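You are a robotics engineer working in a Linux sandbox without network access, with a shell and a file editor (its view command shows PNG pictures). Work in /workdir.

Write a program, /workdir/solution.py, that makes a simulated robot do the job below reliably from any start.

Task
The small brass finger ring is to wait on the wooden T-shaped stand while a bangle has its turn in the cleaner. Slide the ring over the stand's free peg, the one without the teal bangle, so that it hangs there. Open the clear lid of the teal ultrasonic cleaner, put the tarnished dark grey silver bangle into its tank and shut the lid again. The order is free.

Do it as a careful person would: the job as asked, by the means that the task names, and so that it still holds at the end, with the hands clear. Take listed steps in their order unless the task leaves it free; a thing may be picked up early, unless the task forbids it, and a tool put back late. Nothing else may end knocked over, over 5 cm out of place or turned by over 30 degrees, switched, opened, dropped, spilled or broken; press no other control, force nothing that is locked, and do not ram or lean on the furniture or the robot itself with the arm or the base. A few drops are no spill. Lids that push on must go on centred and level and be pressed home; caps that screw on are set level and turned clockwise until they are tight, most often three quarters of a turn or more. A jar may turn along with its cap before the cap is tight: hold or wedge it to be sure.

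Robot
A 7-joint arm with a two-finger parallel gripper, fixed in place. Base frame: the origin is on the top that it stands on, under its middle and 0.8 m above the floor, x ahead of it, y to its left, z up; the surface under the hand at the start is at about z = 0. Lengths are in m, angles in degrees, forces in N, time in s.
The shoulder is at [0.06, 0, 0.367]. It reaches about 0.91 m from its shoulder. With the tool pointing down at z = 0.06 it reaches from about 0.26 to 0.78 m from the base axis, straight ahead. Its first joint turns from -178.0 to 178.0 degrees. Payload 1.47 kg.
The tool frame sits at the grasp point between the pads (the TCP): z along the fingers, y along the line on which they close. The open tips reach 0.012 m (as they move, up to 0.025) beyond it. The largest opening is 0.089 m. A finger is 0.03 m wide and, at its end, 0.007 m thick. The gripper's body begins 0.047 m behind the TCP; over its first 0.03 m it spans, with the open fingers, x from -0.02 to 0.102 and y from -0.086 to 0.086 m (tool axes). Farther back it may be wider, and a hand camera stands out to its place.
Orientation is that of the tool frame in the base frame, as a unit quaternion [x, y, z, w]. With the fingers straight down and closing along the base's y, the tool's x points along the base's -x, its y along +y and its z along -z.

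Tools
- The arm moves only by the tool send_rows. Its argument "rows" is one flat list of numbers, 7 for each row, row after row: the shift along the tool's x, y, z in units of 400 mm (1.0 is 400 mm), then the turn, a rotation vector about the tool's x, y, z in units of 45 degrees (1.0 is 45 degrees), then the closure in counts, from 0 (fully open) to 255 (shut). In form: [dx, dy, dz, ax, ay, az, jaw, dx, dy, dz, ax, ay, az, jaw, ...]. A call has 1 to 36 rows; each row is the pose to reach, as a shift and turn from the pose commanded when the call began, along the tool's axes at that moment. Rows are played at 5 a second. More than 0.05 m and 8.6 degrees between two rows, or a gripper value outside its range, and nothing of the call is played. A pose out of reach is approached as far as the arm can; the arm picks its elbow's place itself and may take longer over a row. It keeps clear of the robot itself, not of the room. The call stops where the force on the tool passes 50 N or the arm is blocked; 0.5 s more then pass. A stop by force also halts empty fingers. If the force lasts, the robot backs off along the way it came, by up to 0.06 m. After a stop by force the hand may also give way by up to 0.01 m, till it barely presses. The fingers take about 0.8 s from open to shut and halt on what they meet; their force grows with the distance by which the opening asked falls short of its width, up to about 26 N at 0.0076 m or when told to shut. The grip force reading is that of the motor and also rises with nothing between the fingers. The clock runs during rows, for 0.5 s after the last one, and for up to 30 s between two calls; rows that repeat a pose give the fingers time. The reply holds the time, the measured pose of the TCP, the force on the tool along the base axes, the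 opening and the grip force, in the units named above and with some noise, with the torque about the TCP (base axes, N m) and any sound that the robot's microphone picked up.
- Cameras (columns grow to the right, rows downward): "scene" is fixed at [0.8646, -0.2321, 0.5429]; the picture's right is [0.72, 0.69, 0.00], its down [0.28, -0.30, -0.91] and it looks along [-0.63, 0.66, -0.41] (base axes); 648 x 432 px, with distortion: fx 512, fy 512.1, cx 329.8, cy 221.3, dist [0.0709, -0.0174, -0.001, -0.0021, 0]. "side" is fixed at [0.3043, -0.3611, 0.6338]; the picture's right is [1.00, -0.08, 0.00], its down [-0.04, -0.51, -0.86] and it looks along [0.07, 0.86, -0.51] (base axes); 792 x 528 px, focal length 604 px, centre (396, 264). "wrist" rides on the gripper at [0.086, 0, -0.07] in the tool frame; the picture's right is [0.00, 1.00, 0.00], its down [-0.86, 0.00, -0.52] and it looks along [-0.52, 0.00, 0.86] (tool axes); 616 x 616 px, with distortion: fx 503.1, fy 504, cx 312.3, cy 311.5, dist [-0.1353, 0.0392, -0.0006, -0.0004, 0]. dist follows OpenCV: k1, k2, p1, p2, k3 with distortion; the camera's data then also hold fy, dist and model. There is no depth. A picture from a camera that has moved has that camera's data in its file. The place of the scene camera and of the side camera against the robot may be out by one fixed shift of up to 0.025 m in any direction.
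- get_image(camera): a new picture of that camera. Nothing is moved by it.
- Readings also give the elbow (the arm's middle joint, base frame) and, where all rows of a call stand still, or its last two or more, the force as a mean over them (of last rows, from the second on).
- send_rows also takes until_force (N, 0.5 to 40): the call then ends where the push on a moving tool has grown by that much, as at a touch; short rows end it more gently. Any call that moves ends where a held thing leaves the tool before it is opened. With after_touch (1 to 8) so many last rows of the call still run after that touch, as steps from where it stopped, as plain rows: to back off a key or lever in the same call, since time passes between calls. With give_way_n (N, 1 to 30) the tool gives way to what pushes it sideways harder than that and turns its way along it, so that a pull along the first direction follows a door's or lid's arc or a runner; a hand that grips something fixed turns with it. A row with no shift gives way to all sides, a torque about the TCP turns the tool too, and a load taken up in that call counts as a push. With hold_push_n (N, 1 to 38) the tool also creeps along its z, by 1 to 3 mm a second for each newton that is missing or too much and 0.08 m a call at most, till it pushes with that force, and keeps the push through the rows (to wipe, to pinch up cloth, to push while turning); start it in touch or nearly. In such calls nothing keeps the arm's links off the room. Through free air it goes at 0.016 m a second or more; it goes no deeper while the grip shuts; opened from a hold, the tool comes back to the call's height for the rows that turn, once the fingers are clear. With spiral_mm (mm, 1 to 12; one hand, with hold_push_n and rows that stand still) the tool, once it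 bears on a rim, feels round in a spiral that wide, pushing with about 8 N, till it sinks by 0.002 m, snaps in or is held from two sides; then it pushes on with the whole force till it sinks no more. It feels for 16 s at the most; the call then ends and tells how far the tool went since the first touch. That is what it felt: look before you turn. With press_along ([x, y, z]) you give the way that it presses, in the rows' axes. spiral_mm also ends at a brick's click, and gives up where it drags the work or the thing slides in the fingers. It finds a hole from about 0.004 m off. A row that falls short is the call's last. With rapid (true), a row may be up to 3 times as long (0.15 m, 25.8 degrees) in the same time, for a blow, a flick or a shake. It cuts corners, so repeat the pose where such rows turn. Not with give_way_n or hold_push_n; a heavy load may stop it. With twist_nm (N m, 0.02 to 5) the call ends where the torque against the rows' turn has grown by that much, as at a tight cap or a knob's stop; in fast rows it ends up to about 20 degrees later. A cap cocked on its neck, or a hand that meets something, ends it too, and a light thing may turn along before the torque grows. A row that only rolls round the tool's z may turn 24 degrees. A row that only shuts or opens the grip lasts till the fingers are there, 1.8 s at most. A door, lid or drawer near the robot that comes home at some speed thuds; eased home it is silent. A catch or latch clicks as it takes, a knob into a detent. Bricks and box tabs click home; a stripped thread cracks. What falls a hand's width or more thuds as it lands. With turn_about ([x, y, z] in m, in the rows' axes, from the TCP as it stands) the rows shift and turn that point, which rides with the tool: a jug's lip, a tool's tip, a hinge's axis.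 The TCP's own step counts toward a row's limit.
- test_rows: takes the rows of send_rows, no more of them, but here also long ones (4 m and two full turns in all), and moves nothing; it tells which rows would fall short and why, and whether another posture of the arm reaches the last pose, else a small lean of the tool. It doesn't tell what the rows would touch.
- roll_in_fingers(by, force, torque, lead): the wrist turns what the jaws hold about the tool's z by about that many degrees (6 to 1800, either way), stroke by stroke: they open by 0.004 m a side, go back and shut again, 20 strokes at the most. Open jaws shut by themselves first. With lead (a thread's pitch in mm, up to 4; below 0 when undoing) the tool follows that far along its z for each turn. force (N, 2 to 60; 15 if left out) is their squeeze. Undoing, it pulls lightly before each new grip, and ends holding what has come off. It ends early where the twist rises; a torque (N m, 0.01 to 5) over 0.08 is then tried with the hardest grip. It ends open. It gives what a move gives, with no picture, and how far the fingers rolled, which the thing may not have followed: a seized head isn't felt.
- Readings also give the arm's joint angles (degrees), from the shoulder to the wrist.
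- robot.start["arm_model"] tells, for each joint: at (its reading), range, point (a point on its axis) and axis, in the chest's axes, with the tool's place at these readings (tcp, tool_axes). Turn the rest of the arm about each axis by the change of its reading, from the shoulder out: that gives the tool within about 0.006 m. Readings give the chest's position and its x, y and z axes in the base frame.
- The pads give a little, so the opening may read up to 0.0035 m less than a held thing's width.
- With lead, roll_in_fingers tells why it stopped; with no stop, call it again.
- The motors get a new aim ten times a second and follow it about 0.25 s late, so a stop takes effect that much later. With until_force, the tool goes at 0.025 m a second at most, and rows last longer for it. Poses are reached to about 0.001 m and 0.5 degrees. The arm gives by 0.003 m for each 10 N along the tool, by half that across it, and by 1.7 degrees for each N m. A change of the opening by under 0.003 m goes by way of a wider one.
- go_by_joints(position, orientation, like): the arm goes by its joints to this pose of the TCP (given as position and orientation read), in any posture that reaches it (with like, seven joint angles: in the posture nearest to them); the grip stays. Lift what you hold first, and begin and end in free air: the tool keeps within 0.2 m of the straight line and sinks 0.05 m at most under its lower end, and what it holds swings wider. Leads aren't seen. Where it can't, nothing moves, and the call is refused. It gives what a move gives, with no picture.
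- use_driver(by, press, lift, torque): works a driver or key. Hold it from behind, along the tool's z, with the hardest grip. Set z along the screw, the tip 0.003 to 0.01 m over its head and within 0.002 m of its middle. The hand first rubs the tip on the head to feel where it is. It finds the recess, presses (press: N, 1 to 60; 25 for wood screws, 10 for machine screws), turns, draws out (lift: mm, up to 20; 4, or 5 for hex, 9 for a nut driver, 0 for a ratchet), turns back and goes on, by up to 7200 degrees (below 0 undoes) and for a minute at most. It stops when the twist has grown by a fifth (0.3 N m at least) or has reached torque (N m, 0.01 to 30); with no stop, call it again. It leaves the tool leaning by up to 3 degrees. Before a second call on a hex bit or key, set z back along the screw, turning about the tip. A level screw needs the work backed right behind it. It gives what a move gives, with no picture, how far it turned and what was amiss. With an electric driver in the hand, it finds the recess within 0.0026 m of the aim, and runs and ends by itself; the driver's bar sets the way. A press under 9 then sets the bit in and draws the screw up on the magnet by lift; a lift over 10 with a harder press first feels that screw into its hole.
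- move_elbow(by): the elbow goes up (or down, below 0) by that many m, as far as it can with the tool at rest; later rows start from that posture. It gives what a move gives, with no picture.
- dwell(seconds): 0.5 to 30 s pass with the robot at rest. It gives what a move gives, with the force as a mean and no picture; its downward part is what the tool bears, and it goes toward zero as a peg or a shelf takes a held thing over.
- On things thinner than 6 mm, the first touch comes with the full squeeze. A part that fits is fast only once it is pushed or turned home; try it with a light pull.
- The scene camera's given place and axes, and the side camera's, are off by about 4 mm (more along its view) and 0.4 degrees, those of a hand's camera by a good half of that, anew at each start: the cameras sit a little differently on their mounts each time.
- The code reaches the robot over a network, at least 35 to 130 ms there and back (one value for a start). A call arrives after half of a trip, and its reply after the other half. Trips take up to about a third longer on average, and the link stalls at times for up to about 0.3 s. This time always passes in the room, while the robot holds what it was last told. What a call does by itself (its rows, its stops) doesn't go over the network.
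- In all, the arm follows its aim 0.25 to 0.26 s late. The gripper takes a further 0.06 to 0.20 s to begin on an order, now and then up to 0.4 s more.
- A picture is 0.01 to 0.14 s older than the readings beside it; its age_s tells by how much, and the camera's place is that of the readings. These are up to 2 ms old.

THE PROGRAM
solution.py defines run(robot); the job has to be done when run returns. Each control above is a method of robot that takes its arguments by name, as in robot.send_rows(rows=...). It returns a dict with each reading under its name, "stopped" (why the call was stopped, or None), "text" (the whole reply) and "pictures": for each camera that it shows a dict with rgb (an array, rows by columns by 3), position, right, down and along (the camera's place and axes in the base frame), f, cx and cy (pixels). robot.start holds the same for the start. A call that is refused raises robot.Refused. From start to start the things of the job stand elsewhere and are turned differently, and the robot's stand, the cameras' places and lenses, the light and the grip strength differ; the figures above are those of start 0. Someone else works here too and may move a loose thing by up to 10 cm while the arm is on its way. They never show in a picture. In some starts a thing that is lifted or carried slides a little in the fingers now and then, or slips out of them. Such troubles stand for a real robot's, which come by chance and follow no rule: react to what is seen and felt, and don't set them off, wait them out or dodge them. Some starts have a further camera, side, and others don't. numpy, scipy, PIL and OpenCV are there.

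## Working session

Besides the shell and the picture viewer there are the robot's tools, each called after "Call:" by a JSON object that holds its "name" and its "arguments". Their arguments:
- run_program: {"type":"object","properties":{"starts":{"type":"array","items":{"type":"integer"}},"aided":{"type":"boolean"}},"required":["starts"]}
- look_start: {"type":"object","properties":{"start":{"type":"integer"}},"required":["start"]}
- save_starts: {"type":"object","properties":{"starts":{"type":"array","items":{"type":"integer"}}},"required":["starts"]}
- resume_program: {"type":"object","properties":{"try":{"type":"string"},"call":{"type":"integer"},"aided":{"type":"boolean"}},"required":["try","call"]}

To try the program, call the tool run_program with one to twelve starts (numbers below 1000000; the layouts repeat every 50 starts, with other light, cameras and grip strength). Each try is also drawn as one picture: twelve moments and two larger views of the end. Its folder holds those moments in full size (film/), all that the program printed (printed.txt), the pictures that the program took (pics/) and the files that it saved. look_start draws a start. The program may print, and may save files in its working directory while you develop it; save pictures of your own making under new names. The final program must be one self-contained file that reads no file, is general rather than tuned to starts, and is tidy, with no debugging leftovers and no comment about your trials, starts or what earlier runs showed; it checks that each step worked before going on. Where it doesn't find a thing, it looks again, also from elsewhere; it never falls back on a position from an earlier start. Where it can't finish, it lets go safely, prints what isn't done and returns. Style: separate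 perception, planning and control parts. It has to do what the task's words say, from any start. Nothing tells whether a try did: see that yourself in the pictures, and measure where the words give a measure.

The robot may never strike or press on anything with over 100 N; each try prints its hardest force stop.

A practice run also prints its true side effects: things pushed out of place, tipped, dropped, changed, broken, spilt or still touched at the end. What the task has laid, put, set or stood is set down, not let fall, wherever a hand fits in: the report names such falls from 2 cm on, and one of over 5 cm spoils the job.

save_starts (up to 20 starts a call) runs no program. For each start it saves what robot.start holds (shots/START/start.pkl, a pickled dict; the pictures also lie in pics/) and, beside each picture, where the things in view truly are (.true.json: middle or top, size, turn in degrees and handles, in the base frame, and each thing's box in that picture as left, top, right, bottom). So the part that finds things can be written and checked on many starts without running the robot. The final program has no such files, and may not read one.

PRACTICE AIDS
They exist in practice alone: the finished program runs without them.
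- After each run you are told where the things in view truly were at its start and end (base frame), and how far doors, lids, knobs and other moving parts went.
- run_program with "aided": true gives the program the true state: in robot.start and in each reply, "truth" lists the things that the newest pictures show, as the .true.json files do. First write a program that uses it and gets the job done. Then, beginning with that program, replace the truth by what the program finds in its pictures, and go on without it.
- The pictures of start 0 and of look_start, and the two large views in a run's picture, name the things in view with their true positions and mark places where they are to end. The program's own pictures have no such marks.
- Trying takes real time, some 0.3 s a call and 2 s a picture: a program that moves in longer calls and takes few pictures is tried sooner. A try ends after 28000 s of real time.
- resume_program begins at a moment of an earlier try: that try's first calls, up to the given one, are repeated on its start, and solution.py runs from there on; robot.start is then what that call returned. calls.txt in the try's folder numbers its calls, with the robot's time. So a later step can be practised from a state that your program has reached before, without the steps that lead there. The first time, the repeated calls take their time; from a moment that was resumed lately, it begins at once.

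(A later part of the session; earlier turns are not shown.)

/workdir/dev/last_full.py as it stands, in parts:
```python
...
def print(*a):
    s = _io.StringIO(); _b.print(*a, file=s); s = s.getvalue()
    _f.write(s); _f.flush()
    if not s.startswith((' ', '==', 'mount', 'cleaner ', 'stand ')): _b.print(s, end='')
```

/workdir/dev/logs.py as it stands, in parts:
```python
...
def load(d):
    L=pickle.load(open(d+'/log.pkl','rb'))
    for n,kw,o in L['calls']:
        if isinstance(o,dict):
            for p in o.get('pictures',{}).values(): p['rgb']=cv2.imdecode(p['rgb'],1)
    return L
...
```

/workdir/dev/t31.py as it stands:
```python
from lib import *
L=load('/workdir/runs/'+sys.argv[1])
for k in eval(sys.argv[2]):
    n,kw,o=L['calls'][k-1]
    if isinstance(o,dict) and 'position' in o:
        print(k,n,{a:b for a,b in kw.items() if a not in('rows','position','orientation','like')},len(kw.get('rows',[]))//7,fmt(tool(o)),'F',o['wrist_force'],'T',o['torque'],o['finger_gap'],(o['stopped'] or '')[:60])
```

Call:
{"name": "run_program", "arguments": {"starts": [3,8,11,12,13,14]}}

```text
start 3: the program ran to its end; ended at 428 s after 204 calls; force stops 0; side effects: none; picture: runs/038_start3/film.png
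truly, at the start (base frame, m): grimy brass ring middle [0.575, 0.049, 0.002], turned 104.0 degrees; right peg of the stand top [0.397, 0.43, 0.215], turned 0.0 degrees; cleaner's lid middle [0.51, 0.358, 0.095], turned to -0.0 degrees (shut 0.0, open 100.0); grimy silver bangle middle [0.502, -0.023, 0.002], turned -99.0 degrees; cleaner's tank top [0.51, 0.36, 0.035], turned 0.0 degrees; enamelled bangle middle [0.293, 0.444, 0.191], turned 0.0 degrees; display stand middle [0.343, 0.44, 0.114], turned 0.0 degrees; amber resin bead middle [0.194, 0.436, 0.012], turned 0.0 degrees; whole cowrie shell middle [0.209, 0.403, 0.005], turned -89.0 degrees; ground-open cowrie shell middle [0.202, 0.383, 0.006], turned -30.0 degrees; ground-open cowrie shell middle [0.191, 0.404, 0.005], turned -96.0 degrees; pliers handle middle [0.166, 0.447, 0.01], turned to -0.0 degrees (shut 0.0, open 26.0); spiral bead middle [0.161, 0.394, 0.006], turned -3.0 degrees; spiral bead earring middle [0.149, 0.392, 0.006], turned 0.0 degrees; head pin middle [0.181, 0.391, 0.001], turned 0.0 degrees; small wooden bead middle [0.194, 0.354, 0.003], turned -8.0 degrees
truly, at the end (base frame, m): grimy brass ring middle [0.396, 0.429, 0.208], turned -175.0 degrees; right peg of the stand top [0.396, 0.43, 0.215], turned 0.0 degrees; cleaner's lid middle [0.51, 0.432, 0.161], turned to 97.4 degrees (shut 0.0, open 100.0); grimy silver bangle middle [0.502, -0.023, 0.002], turned -99.0 degrees; enamelled bangle middle [0.292, 0.446, 0.191], turned 0.0 degrees; display stand middle [0.342, 0.44, 0.114], turned 0.0 degrees; cleaner's time key middle [0.47, 0.28, 0.035], slid to -0.0 (shut 0.0, open 0.002); small glass bead middle [0.266, 0.332, 0.002], turned -21.0 degrees; small glass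 bead middle [0.256, 0.353, 0.002], turned -83.0 degrees; ear wire middle [0.245, 0.304, 0.001], turned -127.0 degrees; jump ring middle [0.245, 0.33, 0.0], turned 137.0 degrees; ultrasonic cleaner middle [0.51, 0.341, 0.046], turned 0.0 degrees; small wooden bead middle [0.245, 0.392, 0.002], turned -152.0 degrees; beaded ball middle [0.204, 0.26, 0.011], turned 32.0 degrees; ear wire middle [0.209, 0.326, 0.001], turned 0.0 degrees; earring hook middle [0.206, 0.307, 0.002], turned to -0.0 degrees (shut -100.0, open 100.0)
truly, parts that move: cleaner's lid turns from 0 (shut) to 100 (open) degrees: -0 at the start, -0 to 97.4 on the way, 97.4 at the end; pliers handle turns from 0 (shut) to 26 (open) degrees: -0 at the start, -0 to -0 on the way, -0 at the end; cleaner's time key slides from 0 (shut) to 2 (open) mm: -0 at the start, -0 to -0 on the way, -0 at the end; cleaner's start key slides from 0 (shut) to 2 (open) mm: -0 at the start, -0 to -0 on the way, -0 at the end; earring hook turns from -100 (shut) to 100 (open) degrees: -0 at the start, -0 to -0 on the way, -0 at the end; UV lamp's start key slides from 0 (shut) to 2 (open) mm: -0 at the start, -0 to -0 on the way, -0 at the end; UV lamp's drawer slides from 0 (shut) to 85 (open) mm: 0 at the start, 0 to 0 on the way, 0 at the end; polisher's switch turns from -10 (shut) to 10 (open) degrees: -10 at the start, -10 to -10 on the way, -10 at the end
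let go at [-123.3   46.   104.4] [174.9  70.3 -94.6]
check_hold: the ring slipped out of the fingers
result True

start 8: the program ran to its end; ended at 374 s after 191 calls; force stops 0; side effects: none; picture: runs/038_start8/film.png
truly, at the start (base frame, m): grimy brass ring middle [0.439, 0.167, 0.002], turned 11.0 degrees; right peg of the stand top [0.397, 0.43, 0.215], turned 0.0 degrees; cleaner's lid middle [0.51, 0.358, 0.095], turned to -0.0 degrees (shut 0.0, open 100.0); grimy silver bangle middle [0.589, 0.096, 0.002], turned 92.0 degrees; cleaner's tank top [0.51, 0.36, 0.035], turned 0.0 degrees; enamelled bangle middle [0.293, 0.444, 0.191], turned 0.0 degrees; abalone shell middle [0.104, 0.457, 0.008], turned 0.0 degrees; engraved barrel bead middle [0.114, 0.356, 0.006], turned -65.0 degrees; spiral bead earring middle [0.149, 0.392, 0.006], turned 0.0 degrees; wire hoop middle [0.072, 0.412, 0.004], turned 62.0 degrees; brooch needle middle [0.12, 0.383, 0.002], turned to -0.0 degrees (shut 0.0, open 120.0); wire hoop middle [0.073, 0.413, 0.003], turned 80.0 degrees; brooch needle middle [0.13, 0.408, 0.002], turned to -0.0 degrees (shut 0.0, open 120.0); spiral bead middle [0.161, 0.394, 0.006], turned -3.0 degrees; wire hoop middle [0.072, 0.411, 0.002], turned 65.0 degrees; pliers handle middle [0.166, 0.447, 0.01], turned to -0.0 degrees (shut 0.0, open 26.0)
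truly, at the end (base frame, m): grimy brass ring middle [0.397, 0.429, 0.208], turned 177.0 degrees; right peg of the stand top [0.398, 0.43, 0.215], turned 0.0 degrees; cleaner's lid middle [0.51, 0.432, 0.161], turned to 97.5 degrees (shut 0.0, open 100.0); grimy silver bangle middle [0.589, 0.096, 0.002], turned 92.0 degrees; cleaner's tank top [0.51, 0.36, 0.035], turned 0.0 degrees; enamelled bangle middle [0.293, 0.444, 0.191], turned 0.0 degrees; display stand middle [0.343, 0.44, 0.114], turned 0.0 degrees; cleaner's time key middle [0.47, 0.28, 0.035], slid to -0.0 (shut 0.0, open 0.002); small glass bead middle [0.266, 0.332, 0.002], turned -21.0 degrees; small glass bead middle [0.256, 0.353, 0.002], turned -83.0 degrees; jump ring middle [0.245, 0.33, 0.0], turned 137.0 degrees; ultrasonic cleaner middle [0.51, 0.341, 0.046], turned 0.0 degrees; small wooden bead middle [0.245, 0.392, 0.002], turned -152.0 degrees; beaded ball middle [0.204, 0.26, 0.011], turned 32.0 degrees; ear wire middle [0.209, 0.326, 0.001], turned 0.0 degrees; earring hook middle [0.206, 0.307, 0.002], turned to -0.0 degrees (shut -100.0, open 100.0)
truly, parts that move: cleaner's lid turns from 0 (shut) to 100 (open) degrees: -0 at the start, -0 to 97.5 on the way, 97.5 at the end; brooch needle turns from 0 (shut) to 120 (open) degrees: -0 at the start, -0 to -0 on the way, -0 at the end; brooch needle turns from 0 (shut) to 120 (open) degrees: -0 at the start, -0 to -0 on the way, -0 at the end; pliers handle turns from 0 (shut) to 26 (open) degrees: -0 at the start, -0 to -0 on the way, -0 at the end; cleaner's time key slides from 0 (shut) to 2 (open) mm: -0 at the start, -0 to -0 on the way, -0 at the end; cleaner's start key slides from 0 (shut) to 2 (open) mm: -0 at the start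, -0 to -0 on the way, -0 at the end; earring hook turns from -100 (shut) to 100 (open) degrees: -0 at the start, -0 to -0 on the way, -0 at the end; UV lamp's start key slides from 0 (shut) to 2 (open) mm: -0 at the start, -0 to -0 on the way, -0 at the end
let go at [-116.6  -12.9  141.2] [180.    0.2 -89.9]
check_hold: the ring slipped out of the fingers
result True

start 11: the program ran to its end; ended at 580 s after 359 calls; force stops 0; side effects: none; picture: runs/038_start11/film.png
truly, at the start (base frame, m): grimy brass ring middle [0.604, 0.231, 0.002], turned -176.0 degrees; right peg of the stand top [0.497, 0.43, 0.215], turned 0.0 degrees; cleaner's lid middle [0.61, 0.358, 0.095], turned to -0.0 degrees (shut 0.0, open 100.0); grimy silver bangle middle [0.452, 0.26, 0.002], turned 110.0 degrees; enamelled bangle middle [0.393, 0.444, 0.191], turned 0.0 degrees
truly, at the end (base frame, m): grimy brass ring middle [0.514, 0.399, 0.011], turned -147.0 degrees; right peg of the stand top [0.497, 0.43, 0.215], turned 0.0 degrees; cleaner's lid middle [0.61, 0.433, 0.161], turned to 98.3 degrees (shut 0.0, open 100.0); grimy silver bangle middle [0.452, 0.26, 0.002], turned 110.0 degrees; enamelled bangle middle [0.393, 0.444, 0.191], turned 0.0 degrees; display stand middle [0.443, 0.44, 0.114], turned 0.0 degrees; cleaner's time key middle [0.57, 0.28, 0.035], slid to -0.0 (shut 0.0, open 0.002); small glass bead middle [0.366, 0.332, 0.002], turned -21.0 degrees; small glass bead middle [0.356, 0.353, 0.002], turned -83.0 degrees; ear wire middle [0.345, 0.304, 0.001], turned -127.0 degrees; ultrasonic cleaner middle [0.61, 0.341, 0.046], turned 0.0 degrees; small wooden bead middle [0.345, 0.392, 0.002], turned -152.0 degrees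; beaded ball middle [0.304, 0.26, 0.011], turned 32.0 degrees; ear wire middle [0.309, 0.326, 0.001], turned 0.0 degrees; earring hook middle [0.306, 0.307, 0.002], turned to -0.0 degrees (shut -100.0, open 100.0); findings dish middle [0.39, 0.16, 0.014], turned 0.0 degrees
truly, parts that move: cleaner's lid turns from 0 (shut) to 100 (open) degrees: -0 at the start, -0 to 98.3 on the way, 98.3 at the end; pliers handle turns from 0 (shut) to 26 (open) degrees: -0 at the start, -0 to -0 on the way, -0 at the end; threaded glass bead turns from -152 (shut) to 168 (open) degrees: -0 at the start, -0 to -0 on the way, -0 at the end; earring hook turns from -100 (shut) to 100 (open) degrees: -0 at the start, -0 to -0 on the way, -0 at the end; cleaner's time key slides from 0 (shut) to 2 (open) mm: -0 at the start, -0 to -0 on the way, -0 at the end; cleaner's start key slides from 0 (shut) to 2 (open) mm: -0 at the start, -0 to -0 on the way, -0 at the end; UV lamp's start key slides from 0 (shut) to 2 (open) mm: -0 at the start, -0 to -0 on the way, -0 at the end; UV lamp's drawer slides from 0 (shut) to 85 (open) mm: 0 at the start, 0 to 0 on the way, 0 at the end
let go at [-110.9   16.6  224.9] [175.9  70.  -93.9]
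check_hold: the ring slipped out of the fingers
look_from: there is no clear way to where the hand has to go
inspect: there is no clear way to where the hand has to go
hang_ring: the ring lies where the hand cannot get at it
look_from: there is no clear way to where the hand has to go
inspect: there is no clear way to where the hand has to go
hang_ring: the ring is not in sight
look_from: there is no clear way to where the hand has to go
inspect: there is no clear way to where the hand has to go
hang_ring: the ring is not in sight
result False

start 12: the program ran to its end; ended at 320 s after 173 calls; force stops 0; side effects: none; picture: runs/038_start12/film.png
truly, at the start (base frame, m): grimy brass ring middle [0.732, 0.125, 0.002], turned 126.0 degrees; right peg of the stand top [0.497, 0.43, 0.215], turned 0.0 degrees; cleaner's lid middle [0.61, 0.358, 0.095], turned to -0.0 degrees (shut 0.0, open 100.0); grimy silver bangle middle [0.531, 0.099, 0.002], turned 77.0 degrees; cleaner's tank top [0.61, 0.36, 0.035], turned 0.0 degrees; findings dish middle [0.39, 0.16, 0.014], turned 0.0 degrees; ear wire middle [0.461, 0.125, 0.001], turned 64.0 degrees; small wooden bead middle [0.319, 0.152, 0.002], turned -113.0 degrees; small glass bead middle [0.336, 0.166, 0.002], turned 168.0 degrees; ear wire middle [0.291, 0.147, 0.001], turned 98.0 degrees; small wooden bead middle [0.317, 0.167, 0.002], turned 80.0 degrees; silver thread spool middle [0.259, 0.187, 0.012], turned -178.0 degrees
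truly, at the end (base frame, m): grimy brass ring middle [0.497, 0.427, 0.208], turned -177.0 degrees; right peg of the stand top [0.497, 0.43, 0.215], turned 0.0 degrees; cleaner's lid middle [0.61, 0.434, 0.16], turned to 98.6 degrees (shut 0.0, open 100.0); grimy silver bangle middle [0.531, 0.099, 0.002], turned 77.0 degrees; cleaner's tank top [0.61, 0.36, 0.035], turned 0.0 degrees; enamelled bangle middle [0.393, 0.444, 0.191], turned 0.0 degrees; display stand middle [0.443, 0.44, 0.114], turned 0.0 degrees; cleaner's time key middle [0.57, 0.28, 0.035], slid to -0.0 (shut 0.0, open 0.002); small glass bead middle [0.366, 0.332, 0.002], turned -21.0 degrees; small glass bead middle [0.356, 0.353, 0.002], turned -83.0 degrees; ear wire middle [0.345, 0.304, 0.001], turned -127.0 degrees; jump ring middle [0.345, 0.33, 0.0], turned 137.0 degrees; ultrasonic cleaner middle [0.61, 0.341, 0.046], turned 0.0 degrees; small wooden bead middle [0.345, 0.392, 0.002], turned -152.0 degrees; beaded ball middle [0.304, 0.26, 0.011], turned 32.0 degrees; ear wire middle [0.309, 0.326, 0.001], turned 0.0 degrees
truly, parts that move: cleaner's lid turns from 0 (shut) to 100 (open) degrees: -0 at the start, -0 to 98.6 on the way, 98.6 at the end; cleaner's time key slides from 0 (shut) to 2 (open) mm: -0 at the start, -0 to -0 on the way, -0 at the end; earring hook turns from -100 (shut) to 100 (open) degrees: -0 at the start, -0 to -0 on the way, -0 at the end; cleaner's start key slides from 0 (shut) to 2 (open) mm: -0 at the start, -0 to -0 on the way, -0 at the end; UV lamp's start key slides from 0 (shut) to 2 (open) mm: -0 at the start, -0 to -0 on the way, -0 at the end; UV lamp's drawer slides from 0 (shut) to 85 (open) mm: 0 at the start, 0 to 0 on the way, 0 at the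 end; polisher's switch turns from -10 (shut) to 10 (open) degrees: -10 at the start, -10 to -10 on the way, -10 at the end
let go at [-112.3  -33.7  139.8] [179.9  -0.2 -90. ]
check_hold: the ring slipped out of the fingers
result True

start 13: the program ran to its end; ended at 470 s after 211 calls; force stops 0; side effects: cowrie was pushed out of place; head pin was pushed out of place; head pin was pushed out of place; head pin was pushed out of place; stray was pushed out of place; head pin was pushed out of place; picture: runs/038_start13/film.png
truly, at the start (base frame, m): grimy brass ring middle [0.578, 0.102, 0.002], turned -11.0 degrees; right peg of the stand top [0.397, 0.43, 0.215], turned 0.0 degrees; cleaner's lid middle [0.51, 0.358, 0.095], turned to -0.0 degrees (shut 0.0, open 100.0); grimy silver bangle middle [0.498, 0.145, 0.002], turned -174.0 degrees; cleaner's tank top [0.51, 0.36, 0.035], turned 0.0 degrees; enamelled bangle middle [0.293, 0.444, 0.191], turned 0.0 degrees; cleaner's time key middle [0.47, 0.28, 0.035], slid to -0.0 (shut 0.0, open 0.002); display stand middle [0.343, 0.44, 0.114], turned 0.0 degrees; ultrasonic cleaner middle [0.51, 0.341, 0.046], turned 0.0 degrees; cleaner's start key middle [0.55, 0.28, 0.035], slid to -0.0 (shut 0.0, open 0.002)
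truly, at the end (base frame, m): grimy brass ring middle [0.191, 0.399, 0.003], turned 105.0 degrees; right peg of the stand top [0.396, 0.43, 0.215], turned 0.0 degrees; cleaner's lid middle [0.51, 0.433, 0.161], turned to 97.8 degrees (shut 0.0, open 100.0); grimy silver bangle middle [0.498, 0.145, 0.002], turned -174.0 degrees; enamelled bangle middle [0.292, 0.443, 0.191], turned 0.0 degrees; display stand middle [0.341, 0.44, 0.114], turned 0.0 degrees; cleaner's time key middle [0.47, 0.28, 0.035], slid to -0.0 (shut 0.0, open 0.002); small glass bead middle [0.266, 0.332, 0.002], turned -21.0 degrees; small glass bead middle [0.256, 0.353, 0.002], turned -83.0 degrees; ear wire middle [0.245, 0.304, 0.001], turned -127.0 degrees; jump ring middle [0.245, 0.33, 0.0], turned 137.0 degrees; ultrasonic cleaner middle [0.51, 0.341, 0.046], turned 0.0 degrees; small wooden bead middle [0.245, 0.392, 0.002], turned -152.0 degrees; beaded ball middle [0.204, 0.26, 0.011], turned 32.0 degrees; ear wire middle [0.209, 0.326, 0.001], turned 0.0 degrees; earring hook middle [0.206, 0.307, 0.002], turned to -0.0 degrees (shut -100.0, open 100.0)
truly, parts that move: cleaner's lid turns from 0 (shut) to 100 (open) degrees: -0 at the start, -0 to 97.8 on the way, 97.8 at the end; cleaner's time key slides from 0 (shut) to 2 (open) mm: -0 at the start, -0 to -0 on the way, -0 at the end; cleaner's start key slides from 0 (shut) to 2 (open) mm: -0 at the start, -0 to -0 on the way, -0 at the end; earring hook turns from -100 (shut) to 100 (open) degrees: -0 at the start, -0 to -0 on the way, -0 at the end; UV lamp's start key slides from 0 (shut) to 2 (open) mm: -0 at the start, -0 to -0 on the way, -0 at the end; UV lamp's drawer slides from 0 (shut) to 85 (open) mm: 0 at the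 start, 0 to 0 on the way, 0 at the end; polisher's switch turns from -10 (shut) to 10 (open) degrees: -10 at the start, -10 to -10 on the way, -10 at the end; pliers handle turns from 0 (shut) to 26 (open) degrees: -0 at the start, -0 to -0 on the way, -0 at the end
let go at [-171.    44.7  106.5] [175.6  70.  -93.9]
check_hold: the ring slipped out of the fingers
hang_ring: the ring lies where the hand cannot get at it
hang_ring: the ring lies where the hand cannot get at it
hang_ring: the hand met something above the ring
result False

start 14: the program ran to its end; ended at 404 s after 209 calls; force stops 0; side effects: none; picture: runs/038_start14/film.png
truly, at the start (base frame, m): grimy brass ring middle [0.537, 0.02, 0.002], turned 158.0 degrees; right peg of the stand top [0.497, 0.43, 0.215], turned 0.0 degrees; cleaner's lid middle [0.61, 0.358, 0.095], turned to -0.0 degrees (shut 0.0, open 100.0); grimy silver bangle middle [0.603, -0.032, 0.002], turned -154.0 degrees; cleaner's tank top [0.61, 0.36, 0.035], turned 0.0 degrees; enamelled bangle middle [0.393, 0.444, 0.191], turned 0.0 degrees; engraved barrel bead middle [0.186, 0.339, 0.005], turned 99.0 degrees; zigzag tube bead middle [0.181, 0.316, 0.005], turned 60.0 degrees; zigzag tube bead middle [0.183, 0.325, 0.004], turned 71.0 degrees; engraved barrel bead middle [0.214, 0.356, 0.006], turned -65.0 degrees; zigzag tube bead middle [0.195, 0.313, 0.005], turned 80.0 degrees; zigzag tube bead middle [0.195, 0.322, 0.004], turned -173.0 degrees; zigzag tube bead middle [0.186, 0.308, 0.004], turned 105.0 degrees; twisted glass bead middle [0.148, 0.299, 0.005], turned 162.0 degrees; striped glass pendant middle [0.139, 0.322, 0.004], turned 8.0 degrees; large crystal bead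 middle [0.12, 0.33, 0.005], turned 140.0 degrees
truly, at the end (base frame, m): grimy brass ring middle [0.46, 0.338, 0.002], turned 179.0 degrees; right peg of the stand top [0.497, 0.43, 0.215], turned 0.0 degrees; cleaner's lid middle [0.61, 0.433, 0.161], turned to 98.2 degrees (shut 0.0, open 100.0); grimy silver bangle middle [0.603, -0.032, 0.002], turned -154.0 degrees; enamelled bangle middle [0.393, 0.443, 0.191], turned 0.0 degrees; display stand middle [0.443, 0.44, 0.114], turned 0.0 degrees; cleaner's time key middle [0.57, 0.28, 0.035], slid to -0.0 (shut 0.0, open 0.002); small glass bead middle [0.366, 0.332, 0.002], turned -21.0 degrees; small glass bead middle [0.356, 0.353, 0.002], turned -83.0 degrees; ear wire middle [0.345, 0.304, 0.001], turned -127.0 degrees; jump ring middle [0.345, 0.33, 0.0], turned 137.0 degrees; ultrasonic cleaner middle [0.61, 0.341, 0.046], turned 0.0 degrees; small wooden bead middle [0.345, 0.392, 0.002], turned -152.0 degrees; beaded ball middle [0.304, 0.26, 0.011], turned 32.0 degrees; ear wire middle [0.309, 0.326, 0.001], turned 0.0 degrees; earring hook middle [0.306, 0.307, 0.002], turned to -0.0 degrees (shut -100.0, open 100.0)
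truly, parts that move: cleaner's lid turns from 0 (shut) to 100 (open) degrees: -0 at the start, -0 to 98.2 on the way, 98.2 at the end; threaded glass bead turns from -152 (shut) to 168 (open) degrees: -0 at the start, -0 to -0 on the way, -0 at the end; threaded crystal bead turns from -205 (shut) to 115 (open) degrees: -0 at the start, -0 to -0 on the way, -0 at the end; earring hook turns from -100 (shut) to 100 (open) degrees: -0 at the start, -0 to -0 on the way, -0 at the end; cleaner's time key slides from 0 (shut) to 2 (open) mm: -0 at the start, -0 to -0 on the way, -0 at the end; cleaner's start key slides from 0 (shut) to 2 (open) mm: -0 at the start, -0 to -0 on the way, -0 at the end; UV lamp's start key slides from 0 (shut) to 2 (open) mm: -0 at the start, -0 to -0 on the way, -0 at the end; UV lamp's drawer slides from 0 (shut) to 85 (open) mm: 0 at the start, 0 to 0 on the way, 0 at the end
let go at [-136.8   41.   113.5] [174.9  70.  -94.7]
check_hold: the ring slipped out of the fingers
hang_ring: the ring lies where the hand cannot get at it
hang_ring: the ring lies where the hand cannot get at it
hang_ring: the hand met something above the ring
result False
```

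```bash
cd /workdir && for s in 13 14 11; do echo "=== $s"; sed -n '/let go/,$p' runs/038_start$s/dev.txt | grep -v "trim\|      low\|mismatch [1-9]\|teal\|hanging" | cut -c1-135 | uniq -c | cut -c6- | head -62; done
```

```text
=== 13
 1 let go at [-171.    44.7  106.5] [175.6  70.  -93.9]
 1 check_hold: the ring slipped out of the fingers
 1 == hang_ring
 1     travel [346.8 310.3 261.3] [-176.2  -70.1   86.5] [  22.   -4.   -0.  154.   98.   62. -147.] legs 3
 1   stand [340.4 440.9   1.8] [0.1 1.4 0.2] support 0.93 460
 1     travel [315.5 410.6 274.2] [-180.   -31.1   57.7] [ 58.  -7.   0. 148.  -1.   8.   1.] legs 3
 1     ring [0.3369 0.4295 0.002 ] strength 0.48 support 0.82 96 [0.138 0.083] mismatch 0.26
 1     ring [0.3371 0.4301 0.017 ] strength 0.47 support 0.83 96 [0.134 0.081] mismatch 0.22
 1     travel [366.  308.  263.9] [180.    3.9 -77.9] [ 44.  -3.   0. 132.   4.  49. 119.] legs 2
 1     ring [0.3369 0.4295 0.002 ] strength 0.48 support 0.82 96 [0.138 0.083] mismatch 0.26
 1     ring [0.3371 0.4301 0.017 ] strength 0.47 support 0.83 96 [0.134 0.081] mismatch 0.22
 1     ring [0.3336 0.4422 0.002 ] strength 0.56 support 0.62 96 [0.139 0.086] mismatch 0.30
 1     ring [0.3361 0.4322 0.017 ] strength 0.55 support 0.53 96 [0.132 0.082] mismatch 0.20
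 8     reach None cost inf
 1 hang_ring: the ring lies where the hand cannot get at it
 1     travel [347.  310.3 261.4] [-176.   -70.1   86.4] [  22.   -4.   -0.  154.   98.   62. -147.] legs 5
 1   stand [341.2 440.9   1.8] [0.2 1.3 0.1] support 0.93 461
 1     travel [347.1 310.2 261.4] [-176.3  -70.1   86.6] [  22.   -4.   -0.  154.   98.   62. -147.] legs 1
 1   stand [340.8 440.6   1.6] [0.1 1.3 0.2] support 0.93 461
 1     travel [355.1 334.8 189.7] [-179.9  -49.1  102.1] [  32.    7.    1.  142.   82.   46. -139.] legs 1
 1     ring [0.3351 0.436  0.002 ] strength 0.61 support 0.74 96 [0.147 0.083] mismatch 0.36
 1     ring [0.3364 0.4314 0.017 ] strength 0.62 support 0.83 96 [0.139 0.078] mismatch 0.24
 1     travel [455.7 352.  153.8] [-179.9  -66.1  147.2] [  17.   57.    6.   76.   44.   95. -142.] legs 4
 1     ring [0.3351 0.436  0.002 ] strength 0.60 support 0.76 96 [0.147 0.083] mismatch 0.36
 1     ring [0.3364 0.4314 0.017 ] strength 0.62 support 0.83 96 [0.139 0.078] mismatch 0.24
 1     ring [0.3257 0.4364 0.002 ] strength 0.48 support 0.77 96 [0.139 0.083] mismatch 0.28
 1     ring [0.335  0.4313 0.017 ] strength 0.50 support 0.89 96 [0.13  0.078] mismatch 0.15
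 8     reach None cost inf
 1 hang_ring: the ring lies where the hand cannot get at it
 1     travel [347.2 310.2 261.4] [-176.1  -70.    86.5] [  22.   -4.   -0.  154.   98.   62. -147.] legs 4
 1   stand [340.7 441.1   1.4] [0.2 1.3 0.3] support 0.94 457
 1     travel [347.2 310.4 260.9] [-176.2  -70.1   86.7] [  22.   -4.   -0.  154.   98.   62. -147.] legs 1
 1   stand [340.6 441.2   1.4] [0.2 1.4 0.1] support 0.95 457
 1     travel [354.7 336.2 189.7] [-179.9  -49.1  102.2] [  32.    8.    1.  142.   82.   46. -139.] legs 1
 1     ring [0.3351 0.4362 0.002 ] strength 0.66 support 0.77 96 [0.15  0.086] mismatch 0.40
 1     ring [0.3364 0.4317 0.017 ] strength 0.66 support 0.86 96 [0.14  0.079] mismatch 0.26
 1     travel [455.7 352.3 153.8] [-179.9  -66.1  147.2] [  17.   57.    6.   76.   44.   95. -142.] legs 4
 1     ring [0.3351 0.4362 0.002 ] strength 0.66 support 0.77 96 [0.15  0.086] mismatch 0.40
 1     ring [0.3364 0.4317 0.017 ] strength 0.66 support 0.86 96 [0.14  0.079] mismatch 0.26
 1     ring [0.3251 0.4371 0.002 ] strength 0.46 support 0.70 96 [0.14  0.082] mismatch 0.28
 1     ring [0.3343 0.432  0.017 ] strength 0.46 support 0.89 96 [0.131 0.075] mismatch 0.14
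 6     reach None cost inf
 1     reach ('[345.9 421.4  39.1] [ 129.9   14.5 -155.5]', array([-0.093, -0.019,  0.   ])) cost 12.15
 1     travel [380.8 266.8 164.4] [ 129.9   14.5 -155.5] [ 18.  12.   1. 142.  76.  53. 104.] legs 5
 1     drag touch [ 0.6 -0.6  2.8]
 1     travel [225.2 378.7 291.2] [-180.   -31.1   66. ] [ 66. -24.   0. 160.  -1.  13.   1.] legs 2
 1     ring [0.2418 0.4132 0.002 ] strength 1.35 support 0.98 96 [0.113 0.063] mismatch 0.12
 1     ring [0.2419 0.4132 0.017 ] strength 1.31 support 0.92 96 [0.11  0.061] mismatch 0.17
 1     travel [289.6 297.1 248.9] [180.    3.9 -68.8] [ 50. -13.   0. 145.   5.  46. 116.] legs 2
 1     ring [0.2418 0.4132 0.002 ] strength 1.40 support 0.98 96 [0.113 0.063] mismatch 0.12
 1     ring [0.2419 0.4132 0.017 ] strength 1.31 support 0.92 96 [0.11  0.061] mismatch 0.17
 1     ring [0.2411 0.4126 0.002 ] strength 1.39 support 0.98 96 [0.114 0.061] mismatch 0.13
 1     ring [0.2449 0.4028 0.017 ] strength 1.22 support 0.67 96 [0.109 0.058] mismatch 0.20
 1     reach (195, -40, 0.0325, 0.024, False) cost 12.10
 1     reach ('[237.8 410.2  29.4] [-165.5   34.1  -70.5]', array([-0.037, -0.007,  0.   ])) cost 2.67
 1     travel [228.1 305.6 170.1] [-165.5   34.1  -70.5] [ 62. -10.   1. 162. 116.  14.  25.] legs 2
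 1     drag touch [-0.1  0.7 -0.3]
 1     travel [168.8 421.2 196.2] [-180.   -31.1  -19.7] [ 90.  12.  -2. 127. -35.  57. 132.] legs 3
 1     ring [0.2076 0.4034 0.002 ] strength 1.56 support 1.00 96 [0.126 0.07 ] mismatch 0.07
 1     ring [0.3474 0.4652 0.002 ] strength 0.10 support 0.34 96 [0.114 0.106] mismatch 0.45
 1     ring [0.0962 0.4584 0.002 ] strength 0.10 support 0.33 96 [0.069 0.015] mismatch 0.91
 1     travel [262.7 290.6 248.9] [180.    3.9 -65.2] [ 53. -17.   1. 149.   5.  47. 115.] legs 2
=== 14
 1 let go at [-136.8   41.   113.5] [174.9  70.  -94.7]
 1 check_hold: the ring slipped out of the fingers
 1 == hang_ring
 1     travel [447.3 311.  261. ] [-175.3  -70.1   85.8] [  15.   11.    1.  136.   91.   65. -142.] legs 4
 1   stand [438.9 442.    1.6] [0.2 1.7 0.4] support 0.89 457
 1     travel [451.  412.3 273.6] [179.9 -31.   46.7] [ 47.   8.   0. 131.   0.  11.  -0.] legs 3
 1     ring [0.4744 0.4303 0.002 ] strength 0.41 support 0.80 96 [0.137 0.082] mismatch 0.25
 1     ring [0.2917 0.3681 0.002 ] strength 0.21 support 0.32 96 [0.087 0.01 ] mismatch 0.84
 1     ring [0.4744 0.4308 0.017 ] strength 0.39 support 0.79 96 [0.135 0.081] mismatch 0.22
 1     travel [474.6 348.2 195.5] [180.    4.  -88.8] [ 40.  21.  -1. 113.   5.  44. 124.] legs 5
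 1     ring [0.4745 0.4303 0.002 ] strength 0.41 support 0.80 96 [0.137 0.082] mismatch 0.25
 1     ring [0.2957 0.3622 0.002 ] strength 0.19 support 0.47 96 [0.068 0.009] mismatch 0.98
 1     ring [0.4744 0.4308 0.017 ] strength 0.39 support 0.79 96 [0.135 0.081] mismatch 0.22
 1     ring [0.4758 0.4398 0.002 ] strength 0.68 support 0.47 96 [0.134 0.068] mismatch 0.16
 1     ring [0.4754 0.4281 0.017 ] strength 0.68 support 0.45 96 [0.12  0.075] mismatch 0.06
 1     loose ring [474.4 430.7  14.2] [ 3.1 -0.9 -0. ] support 0.61 192 mismatch 0.22
 4     reach None cost inf
 1 hang_ring: the ring lies where the hand cannot get at it
 1     travel [447.3 311.1 261. ] [-175.1  -70.1   85.7] [  15.   11.    1.  136.   91.   65. -142.] legs 6
 1   stand [439.3 441.7   1.2] [0.1 1.7 0.3] support 0.88 456
 1     travel [447.5 311.  260.7] [-175.1  -70.1   85.7] [  15.   11.    1.  136.   91.   65. -142.] legs 1
 1   stand [439.4 442.1   1.4] [0.2 1.6 0.3] support 0.88 458
 1     travel [451.4 404.6 287.7] [179.9 -31.   46.2] [ 46.   5.   0. 131.   0.  13.  -0.] legs 4
 1     ring [0.4748 0.4307 0.002 ] strength 0.42 support 0.77 96 [0.136 0.079] mismatch 0.22
 1     ring [0.4748 0.4308 0.017 ] strength 0.41 support 0.77 96 [0.135 0.078] mismatch 0.20
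 1     travel [474.9 348.2 195.5] [180.    4.  -88.9] [ 40.  21.  -1. 113.   5.  44. 124.] legs 5
 1     ring [0.4748 0.4307 0.002 ] strength 0.42 support 0.77 96 [0.136 0.079] mismatch 0.22
 1     ring [0.4748 0.4308 0.017 ] strength 0.41 support 0.77 96 [0.135 0.078] mismatch 0.20
 1     ring [0.4751 0.4392 0.002 ] strength 0.67 support 0.46 96 [0.136 0.066] mismatch 0.19
 1     ring [0.475  0.4273 0.017 ] strength 0.67 support 0.45 96 [0.121 0.073] mismatch 0.04
 1     loose ring [474.9 430.9  14.5] [-2.9  2.7 -0.1] support 0.64 192 mismatch 0.19
 5     reach None cost inf
 1 hang_ring: the ring lies where the hand cannot get at it
 1     travel [447.5 311.3 260.8] [-175.2  -70.1   85.9] [  15.   11.    1.  136.   91.   65. -142.] legs 6
 1   stand [439.4 441.6   1.1] [0.1 1.7 0.3] support 0.88 457
 1     travel [447.5 311.1 260.8] [-175.2  -70.    85.7] [  15.   11.    1.  136.   91.   65. -142.] legs 1
 1   stand [439.1 442.    1.3] [0.2 1.7 0.4] support 0.88 457
 1     travel [451.8 404.8 288.1] [179.9 -31.   46.1] [ 46.   5.   0. 131.   0.  13.  -0.] legs 4
 1     ring [0.4747 0.4305 0.002 ] strength 0.39 support 0.78 96 [0.136 0.075] mismatch 0.20
 1     ring [0.4747 0.4306 0.017 ] strength 0.37 support 0.79 96 [0.135 0.075] mismatch 0.19
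 1     travel [474.8 348.  195.5] [180.    4.  -88.9] [ 40.  21.  -1. 113.   5.  44. 124.] legs 5
 1     ring [0.4747 0.4305 0.002 ] strength 0.39 support 0.77 96 [0.137 0.076] mismatch 0.21
 1     ring [0.4747 0.4306 0.017 ] strength 0.37 support 0.79 96 [0.135 0.075] mismatch 0.19
 1     ring [0.4757 0.4397 0.002 ] strength 0.65 support 0.49 96 [0.134 0.067] mismatch 0.17
 1     ring [0.4755 0.4277 0.017 ] strength 0.63 support 0.46 96 [0.114 0.074] mismatch 0.09
 1     reach (60, 58, 0.0325, 0.024, False) cost 28.17
 1     reach None cost inf
 1     reach ('[480.4 418.2  41.9] [ 141.9   17.6 -174.6]', array([-0.011, -0.054,  0.   ])) cost 12.99
 1     travel [450.4 311.8 167.4] [ 141.9   17.6 -174.6] [ 33.  14.   1. 135.  97.  25. 113.] legs 4
 1     drag touch [-0.2  0.6  0.8]
 1     travel [464.2 341.9 210.6] [179.9 -31.   88.1] [ 32.  13.   3. 127.  52.  31. -97.] legs 4
 1     ring [0.4675 0.3737 0.002 ] strength 1.39 support 0.99 96 [0.118 0.062] mismatch 0.11
 1     ring [0.4674 0.3736 0.017 ] strength 1.22 support 0.58 96 [0.113 0.059] mismatch 0.17
 1     travel [462.5 291.2 180.5] [180.    4.  -92.4] [ 35.  16.  -1. 124.   5.  38. 123.] legs 6
 1     ring [0.4675 0.3737 0.002 ] strength 1.39 support 0.97 96 [0.118 0.062] mismatch 0.11
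 1     ring [0.4674 0.3736 0.017 ] strength 1.22 support 0.58 96 [0.113 0.059] mismatch 0.17
 1     ring [0.4695 0.3725 0.002 ] strength 1.42 support 0.86 96 [0.114 0.054] mismatch 0.21
 1     ring [0.4687 0.3616 0.017 ] strength 1.19 support 0.55 96 [0.114 0.055] mismatch 0.20
 1     reach (255, -40, 0.0325, 0.024, False) cost 5.49
 1     reach ('[473.2 361.2  26.9] [ 141.9   17.6 -174.6]', array([-0.007, -0.037,  0.   ])) cost 0.61
 1     travel [439.6 242.1 167.4] [ 141.9   17.6 -174.6] [ 25.   8.   1. 144.  92.  30. 109.] legs 2
 1     drag touch [ 0.6  0.2 -1.1]
=== 11
 1 let go at [-110.9   16.6  224.9] [175.9  70.  -93.9]
 1 check_hold: the ring slipped out of the fingers
 1 == hang_ring
 1     travel [447.  310.6 261.3] [-175.6  -70.1   86.2] [  15.   11.    1.  136.   91.   65. -142.] legs 4
 1   stand [439.3 441.6   1.8] [0.2 1.6 0.2] support 0.90 458
 1     travel [493.1 321.  175.2] [-180.   -49.1   88.3] [  22.   22.    3.  125.   83.   42. -134.] legs 1
 1     travel [535.4 452.5 272.4] [-180.   -13.1   43.3] [44. 29. -0. 90. -0. 47.  0.] legs 3
 1     travel [340.  285.3 414.7] [-180.   -40.1   45. ] [ 46. -43.   0. 156.  -1.  27.   1.] legs 2
 1     travel [445.1 107.1 414.7] [-180.   -40.1   15. ] [ 16. -43.   0. 156.  -1.  27.   1.] legs 1
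 1     travel [159.8 387.1 414.7] [-180.   -40.1   75. ] [ 76. -43.   0. 156.  -1.  27.   1.] legs 2
 1     travel [447.1 -99.8 414.7] [-180.   -40.1  -15. ] [-14. -43.   0. 156.  -1.  27.   1.] legs 2
 1     travel [ 345.3 -280.   414.7] [-180.   -40.1  -45. ] [-44. -43.   0. 156.  -1.  27.   1.] legs 1
 1     travel [ 167.1 -385.1  414.7] [-180.   -40.1  -75. ] [-74. -43.   0. 156.  -1.  27.   1.] legs 1
 1    [refused] go_by_joints it found no way there; nothing moved
 1     travel [ 167.1 -385.1  414.7] [-180.   -40.1  -75. ] [-74. -43.   0. 156.  -1.  27.   1.] legs 1
 1    [refused] go_by_joints it found no way there; nothing moved
 1     travel [ 167.1 -385.1  414.7] [-180.   -40.1  -75. ] [-74. -43.   0. 156.  -1.  27.   1.] legs 1
 1    [refused] go_by_joints it found no way there; nothing moved
 1 look_from: there is no clear way to where the hand has to go
 1     travel [601.2 469.3 275.3] [-180.   -31.1   40.6] [41. 32. -0. 94. -0. 23.  1.] legs 2
 1     travel [623.5 358.9 245.1] [-180.     3.9  -94.4] [ 32.  42.  -1.  70.   4.  65. 124.] legs 4
 1 inspect: there is no clear way to where the hand has to go
 1     travel [348.3 461.9 275.3] [-180.   -31.1   57.6] [ 58.   3.  -0. 136.  -1.  10.   1.] legs 4
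 1     travel [406.7 306.5 205.9] [-180.   -66.1  102.6] [  13.   17.    4.  135.   81.   66. -149.] legs 5
 1     travel [392.4 312.9 195.3] [-180.   -31.1  137.6] [  29.   15.    2.  123.   35.   57. -130.] legs 1
 1     travel [377.3 254.9 179.6] [-180.     3.9  -87.4] [ 38.   2.  -0. 143.   6.  33. 120.] legs 5
 1     travel [485.4 294.9 195.3] [-180.   -31.1  -59. ] [ 49.  25.  -3. 109. -34.  60. 126.] legs 1
 1     travel [483.  181.3 179.6] [-180.     3.9 -104. ] [ 23.  10.  -0. 132.   5.  36. 122.] legs 1
 1     loose ring [514.5 400.9   7. ] [60.7 29.2 31.2] support 0.71 192 mismatch 0.21
 5     reach None cost inf
 1 hang_ring: the ring lies where the hand cannot get at it
 1     travel [446.9 310.6 261.2] [-175.4  -70.2   85.9] [  15.   11.    1.  136.   91.   65. -142.] legs 5
 1   stand [439.8 441.4   2. ] [0.2 1.5 0.3] support 0.89 456
 1     travel [447.5 310.6 261.4] [-175.5  -70.1   86.1] [  15.   11.    1.  136.   91.   65. -142.] legs 1
 1   stand [439.8 441.7   1.9] [0.3 1.5 0.3] support 0.89 458
 1     travel [504.9 308.4 186.2] [-180.   -49.1   86.4] [  20.   20.    3.  125.   81.   42. -132.] legs 1
 1     travel [461.7 400.4 283.4] [-180.   -13.1  176.4] [  40.   28.    2.   85.    9.   76. -138.] legs 2
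 1     travel [340.  285.3 414.7] [-180.   -40.1   45. ] [ 46. -43.   0. 156.  -1.  27.   1.] legs 3
 1     travel [445.1 107.1 414.7] [-180.   -40.1   15. ] [ 16. -43.   0. 156.  -1.  27.   1.] legs 1
 1     travel [159.8 387.1 414.7] [-180.   -40.1   75. ] [ 76. -43.   0. 156.  -1.  27.   1.] legs 2
 1     travel [447.1 -99.8 414.7] [-180.   -40.1  -15. ] [-14. -43.   0. 156.  -1.  27.   1.] legs 2
 1     travel [ 345.3 -280.   414.7] [-180.   -40.1  -45. ] [-44. -43.   0. 156.  -1.  27.   1.] legs 1
 1     travel [ 167.1 -385.1  414.7] [-180.   -40.1  -75. ] [-74. -43.   0. 156.  -1.  27.   1.] legs 1
 1    [refused] go_by_joints it found no way there; nothing moved
 1     travel [ 167.1 -385.1  414.7] [-180.   -40.1  -75. ] [-74. -43.   0. 156.  -1.  27.   1.] legs 1
 1    [refused] go_by_joints it found no way there; nothing moved
 1     travel [ 167.1 -385.1  414.7] [-180.   -40.1  -75. ] [-74. -43.   0. 156.  -1.  27.   1.] legs 1
 1    [refused] go_by_joints it found no way there; nothing moved
 1 look_from: there is no clear way to where the hand has to go
 1     travel [615.5 457.2 286.3] [-180.   -31.1   39.2] [40. 32. -0. 92. -0. 25.  1.] legs 2
 1     travel [634.9 346.2 256.1] [-180.     3.9  -95.8] [ 30.  43.  -1.  68.   4.  67. 124.] legs 3
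 1     travel [528.4 365.5 216.9] [-180.   -66.1   95.5] [  16.   31.    4.  112.   84.   61. -138.] legs 7
 1     ring [0.4151 0.5444 0.002 ] strength 0.21 support 0.22 96 [0.072 0.047] mismatch 0.63
 1     ring [0.4207 0.5362 0.017 ] strength 0.21 support 0.21 96 [0.069 0.047] mismatch 0.67
 1 inspect: there is no clear way to where the hand has to go
 1     travel [302.7 456.5 190.6] [-180.     3.9 -169.3] [  62.   18.    1.  119.   -5.   41. -124.] legs 4
 1     travel [412.4 348.9 256.1] [-180.     3.9  -79.3] [ 44.   8.  -0. 120.   4.  50. 120.] legs 7
 1     travel [406.1 299.1 206.3] [-180.   -31.1  135.1] [  27.   14.    2.  122.   35.   59. -129.] legs 6
 1     travel [388.5 241.8 190.6] [-180.     3.9  -89.9] [ 35.   0.  -0. 143.   6.  35. 121.] legs 5
 1     travel [501.3 282.6 206.3] [-180.   -31.1  -61.1] [ 47.  25.  -3. 107. -33.  61. 125.] legs 1
 1     travel [494.8 169.1 190.6] [-180.     3.9 -106.1] [ 21.  10.  -0. 130.   5.  38. 122.] legs 1
 1     travel [612.7 312.5 286.3] [-180.   -31.1   29.1] [ 30.  17.  -0. 115.  -1.  17.   1.] legs 3
```

```bash
cd /workdir && for s in 13 14; do echo "=== $s"; grep -v "trim\|      low\|mismatch [1-9]\|teal\|hanging" runs/038_start$s/dev.txt | tail -22| cut -c1-135 ; done; cd dev; N=$(wc -l < ../runs/038_start14/calls.txt); python t31.py 038_start14 "range(186,205)"
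```

```text
=== 13
    ring [0.2076 0.4034 0.002 ] strength 1.56 support 1.00 96 [0.126 0.07 ] mismatch 0.07
    ring [0.3474 0.4652 0.002 ] strength 0.11 support 0.34 96 [0.114 0.106] mismatch 0.45
    ring [0.0962 0.4583 0.002 ] strength 0.10 support 0.35 96 [0.069 0.015] mismatch 0.91
    ring [0.207  0.4032 0.002 ] strength 1.29 support 0.97 96 [0.116 0.065] mismatch 0.08
    reach (210, -15, 0.0325, 0.024, False) cost 8.43
    reach ('[220.7 400.5  24.1] [ 129.9   14.5 -125.5]', array([-0.037, -0.007,  0.   ])) cost 1.22
    travel [341.1 270.1 164.4] [ 129.9   14.5 -125.5] [ 19.  19.   1. 132.  52.  67. 101.] legs 1
    drag touch [-0.1  0.7  0.4]
    travel [133.6 408.8 196.2] [-180.   -31.1  -15.7] [ 94.   9.  -1. 131. -36.  57. 133.] legs 2
    ring [0.1911 0.3993 0.002 ] strength 1.55 support 1.00 96 [0.127 0.071] mismatch 0.08
    ring [0.3502 0.4665 0.002 ] strength 0.11 support 0.34 96 [0.115 0.108] mismatch 0.48
    travel [249.9 288.5 248.9] [180.    3.9 -63.3] [ 54. -19.   1. 150.   5.  47. 115.] legs 2
    ring [0.1911 0.3993 0.002 ] strength 1.56 support 1.00 96 [0.126 0.071] mismatch 0.08
    ring [0.3498 0.4665 0.002 ] strength 0.11 support 0.34 96 [0.114 0.108] mismatch 0.48
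    ring [0.1898 0.399  0.002 ] strength 1.26 support 0.94 96 [0.105 0.058] mismatch 0.23
    reach (195, 0, 0.0325, 0.024, True) cost 9.59
    travel [196.9 400.9 164.6] [-180.   -0. -165.] [  70.    8.    1.  138.   -0.   34. -124.] legs 6
    ring [0.1909 0.3994 0.002 ] strength 1.93 support 0.84 96 [0.144 0.08 ] mismatch 0.31
hang_ring: the hand met something above the ring
    travel [347.1 310.4 260.9] [-175.9  -70.1   86.3] [  22.   -4.   -0.  154.   98.   62. -147.] legs 4
  stand [339.  441.1   1.5] [0.1 1.3 0.6] support 0.94 458
result False
=== 14
    ring [0.4675 0.3737 0.002 ] strength 1.39 support 0.97 96 [0.118 0.062] mismatch 0.11
    ring [0.4674 0.3736 0.017 ] strength 1.22 support 0.58 96 [0.113 0.059] mismatch 0.17
    ring [0.4695 0.3725 0.002 ] strength 1.42 support 0.86 96 [0.114 0.054] mismatch 0.21
    ring [0.4687 0.3616 0.017 ] strength 1.19 support 0.55 96 [0.114 0.055] mismatch 0.20
    reach (255, -40, 0.0325, 0.024, False) cost 5.49
    reach ('[473.2 361.2  26.9] [ 141.9   17.6 -174.6]', array([-0.007, -0.037,  0.   ])) cost 0.61
    travel [439.6 242.1 167.4] [ 141.9   17.6 -174.6] [ 25.   8.   1. 144.  92.  30. 109.] legs 2
    drag touch [ 0.6  0.2 -1.1]
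    travel [483.6 310.7 195.6] [179.9 -31.  130.1] [  22.   26.    3.  107.   33.   60. -125.] legs 4
    ring [0.4586 0.3384 0.002 ] strength 1.43 support 0.95 96 [0.121 0.066] mismatch 0.06
    ring [0.4587 0.3383 0.017 ] strength 0.95 support 0.50 96 [0.113 0.061] mismatch 0.13
    travel [450.5 256.2 180.5] [180.    4.  -94.6] [ 33.  11.  -0. 131.   6.  36. 123.] legs 5
    ring [0.4585 0.3384 0.002 ] strength 1.46 support 0.95 96 [0.121 0.065] mismatch 0.06
    ring [0.4587 0.3383 0.017 ] strength 0.95 support 0.50 96 [0.113 0.061] mismatch 0.13
    ring [0.4608 0.3372 0.002 ] strength 1.45 support 0.76 96 [0.115 0.054] mismatch 0.21
    reach (270, 0, 0.0325, 0.024, True) cost 0.49
    travel [458.5 338.4 164.6] [180.   0. -90.] [ 42.  23.  -1. 116.   1.  41. 130.] legs 1
    ring [0.4602 0.3378 0.002 ] strength 1.79 support 0.92 96 [0.137 0.071] mismatch 0.20
hang_ring: the hand met something above the ring
    travel [447.5 311.2 260.7] [-175.1  -70.1   85.7] [  15.   11.    1.  136.   91.   65. -142.] legs 5
  stand [438.5 442.6   1.7] [0.3 1.7 0.5] support 0.88 458
result False
187 go_by_joints {} 0 [475.6 295.4 188. ] [-161.28  -16.05   81.62] F [-0.6, -0.3, -0.6] T [0.02, 0.0, 0.0] 0.0889 
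188 go_by_joints {} 0 [469.3 282.1 182.4] [-161.91    1.42   39.04] F [0.1, 0.3, 0.5] T [-0.01, -0.02, 0.02] 0.0889 
189 go_by_joints {} 0 [463.9 270.6 179.6] [-171.66    9.02   -5.22] F [0.5, 0.7, -0.9] T [0.01, -0.01, -0.01] 0.0889 
190 go_by_joints {} 0 [457.6 262.4 179.4] [-179.36    7.27  -50.26] F [-0.2, 1.3, -0.3] T [-0.02, -0.02, 0.0] 0.0889 
191 go_by_joints {} 0 [450.6 255.7 179.7] [179.67   4.04 -94.88] F [-0.3, -0.1, -0.2] T [0.02, 0.0, -0.03] 0.0889 
192 dwell {'seconds': 0.5} 0 [450.7 256.2 180. ] [179.76   3.96 -94.71] F [-0.3, -0.1, 0.9] T [0.03, 0.0, 0.03] 0.0889 
194 send_rows {} 3 [450.7 256.1 179.9] [179.76   3.96 -94.71] F [-0.8, 0.0, 0.0] T [-0.02, 0.01, -0.04] 0.0319 
195 go_by_joints {} 0 [459.  338.6 164.6] [179.84  -0.   -90.32] F [-0.5, 0.7, -0.4] T [0.0, -0.02, 0.01] 0.0319 
196 send_rows {} 3 [458.7 338.7 164.4] [180.     0.   -89.92] F [0.3, -0.4, 0.8] T [0.03, 0.05, 0.0] 0.0319 
197 send_rows {'until_force': 5} 23 [458.1 338.3  75.3] [180.     0.   -89.84] F [0.1, 0.2, -0.3] T [-0.02, -0.01, -0.02] 0.0319 
198 dwell {'seconds': 0.5} 0 [458.  338.2  75. ] [180.     0.   -89.84] F [-0.7, -1.2, 0.7] T [-0.02, -0.01, 0.02] 0.0319 
200 send_rows {'until_force': 5} 11 [459.2 338.4  50. ] [-179.84   -0.    -89.84] F [-0.1, 0.1, 1.4] T [0.03, -0.09, -0.04] 0.0319 stopped in row 9: the force on the tool changed by as much a
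201 send_rows {} 8 [459.  338.3 164.6] [180.     0.   -89.84] F [0.4, -0.4, -0.3] T [-0.01, -0.02, 0.0] 0.0319 
202 go_by_joints {} 0 [430.8 312.  160.5] [175.71  13.18 -54.04] F [0.0, -0.1, 0.7] T [-0.03, -0.01, -0.04] 0.0319 
203 go_by_joints {} 0 [408.9 305.9 168.6] [-164.83   23.79  -13.98] F [-0.1, 0.1, -0.8] T [0.02, -0.03, -0.01] 0.0319 
204 go_by_joints {} 0 [401.6 310.6 189.5] [-137.81    6.81   22.04] F [-0.1, -0.3, -0.2] T [-0.03, -0.01, 0.0] 0.0319 
```

```bash
cd /workdir && python - <<'E'
import json,glob
for f in glob.glob('shots/*/pics/000_scene.true.json')[:1]+glob.glob('shots/*/*.true.json')[:1]:
    d=json.load(open(f)); L=d if isinstance(d,list) else d.get('things',d)
    for t in L:
        if any(k in t['name'] for k in ('cleaner','stand','peg')): print({k:v for k,v in t.items() if k!='box'})
E
ls dev; grep -l "side" runs/*/calls.txt | head; ls runs/00*/pics | head -40
```

```text
{'name': 'right peg of the stand', 'top': [0.397, 0.43, 0.215], 'size': [0.006, 0.04], 'yaw': 0.0}
{'name': "cleaner's lid", 'centre': [0.51, 0.358, 0.095], 'handles': [[0.51, 0.289, 0.095]], 'moves': 'turns', 'axis': [-1.0, 0.0, 0.0], 'pivot': [0.51, 0.424, 0.095], 'now': -0.0, 'shut_open': [0.0, 100.0]}
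{'name': "cleaner's tank", 'top': [0.51, 0.36, 0.035], 'size': [0.12, 0.076], 'yaw': 0.0}
{'name': 'display stand', 'centre': [0.343, 0.44, 0.114], 'size': [0.15, 0.085, 0.224], 'yaw': 0.0, 'tilt': 1, 'foot_top_z': [0.0, 0.228]}
ba.py
base.py
build.sh
e1.py
e2.py
e3.py
e4.py
ed.py
falls.py
final.sh
grips.py
hook.py
kin.py
last_full.py
lib.py
lint.py
logs.py
m_finger.py
m_stand.py
mount0.npy
mount1.npy
p1.py
p2.py
s1.py
scn.txt
sheet.py
slips.py
startpos.txt
t1.py
t10.py
t11.py
t12.py
t2.py
t20.py
t21.py
t22.py
t23.py
t24.py
t25.py
t26.py
t27.py
t28.py
t29.py
t3.py
t30.py
t31.py
t32.py
t33.py
t34.py
t35.py
t36.py
t4.py
t5.py
t6.py
t7.py
t8.py
t9.py
t_kin.py
truth.py
vis.py
x_bdrop.py
x_drop.py
x_lean.py
x_nook.py
x_resume.py
runs/003_start0/pics:
000_scene.json
000_scene.png
000_side.json
000_side.png
000_wrist.json
000_wrist.png
002_wrist.json
002_wrist.png
004_wrist.json
004_wrist.png
006_wrist.json
006_wrist.png
009_wrist.json
009_wrist.png
012_wrist.json
012_wrist.png
015_wrist.json
015_wrist.png
017_wrist.json
017_wrist.png
019_wrist.json
019_wrist.png
024_wrist.json
024_wrist.png
026_wrist.json
026_wrist.png
029_wrist.json
029_wrist.png
032_wrist.json
032_wrist.png
034_wrist.json
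034_wrist.png
035_side.json
035_side.png
036_scene.json
036_scene.png
039_wrist.json
039_wrist.png
042_wrist.json
```

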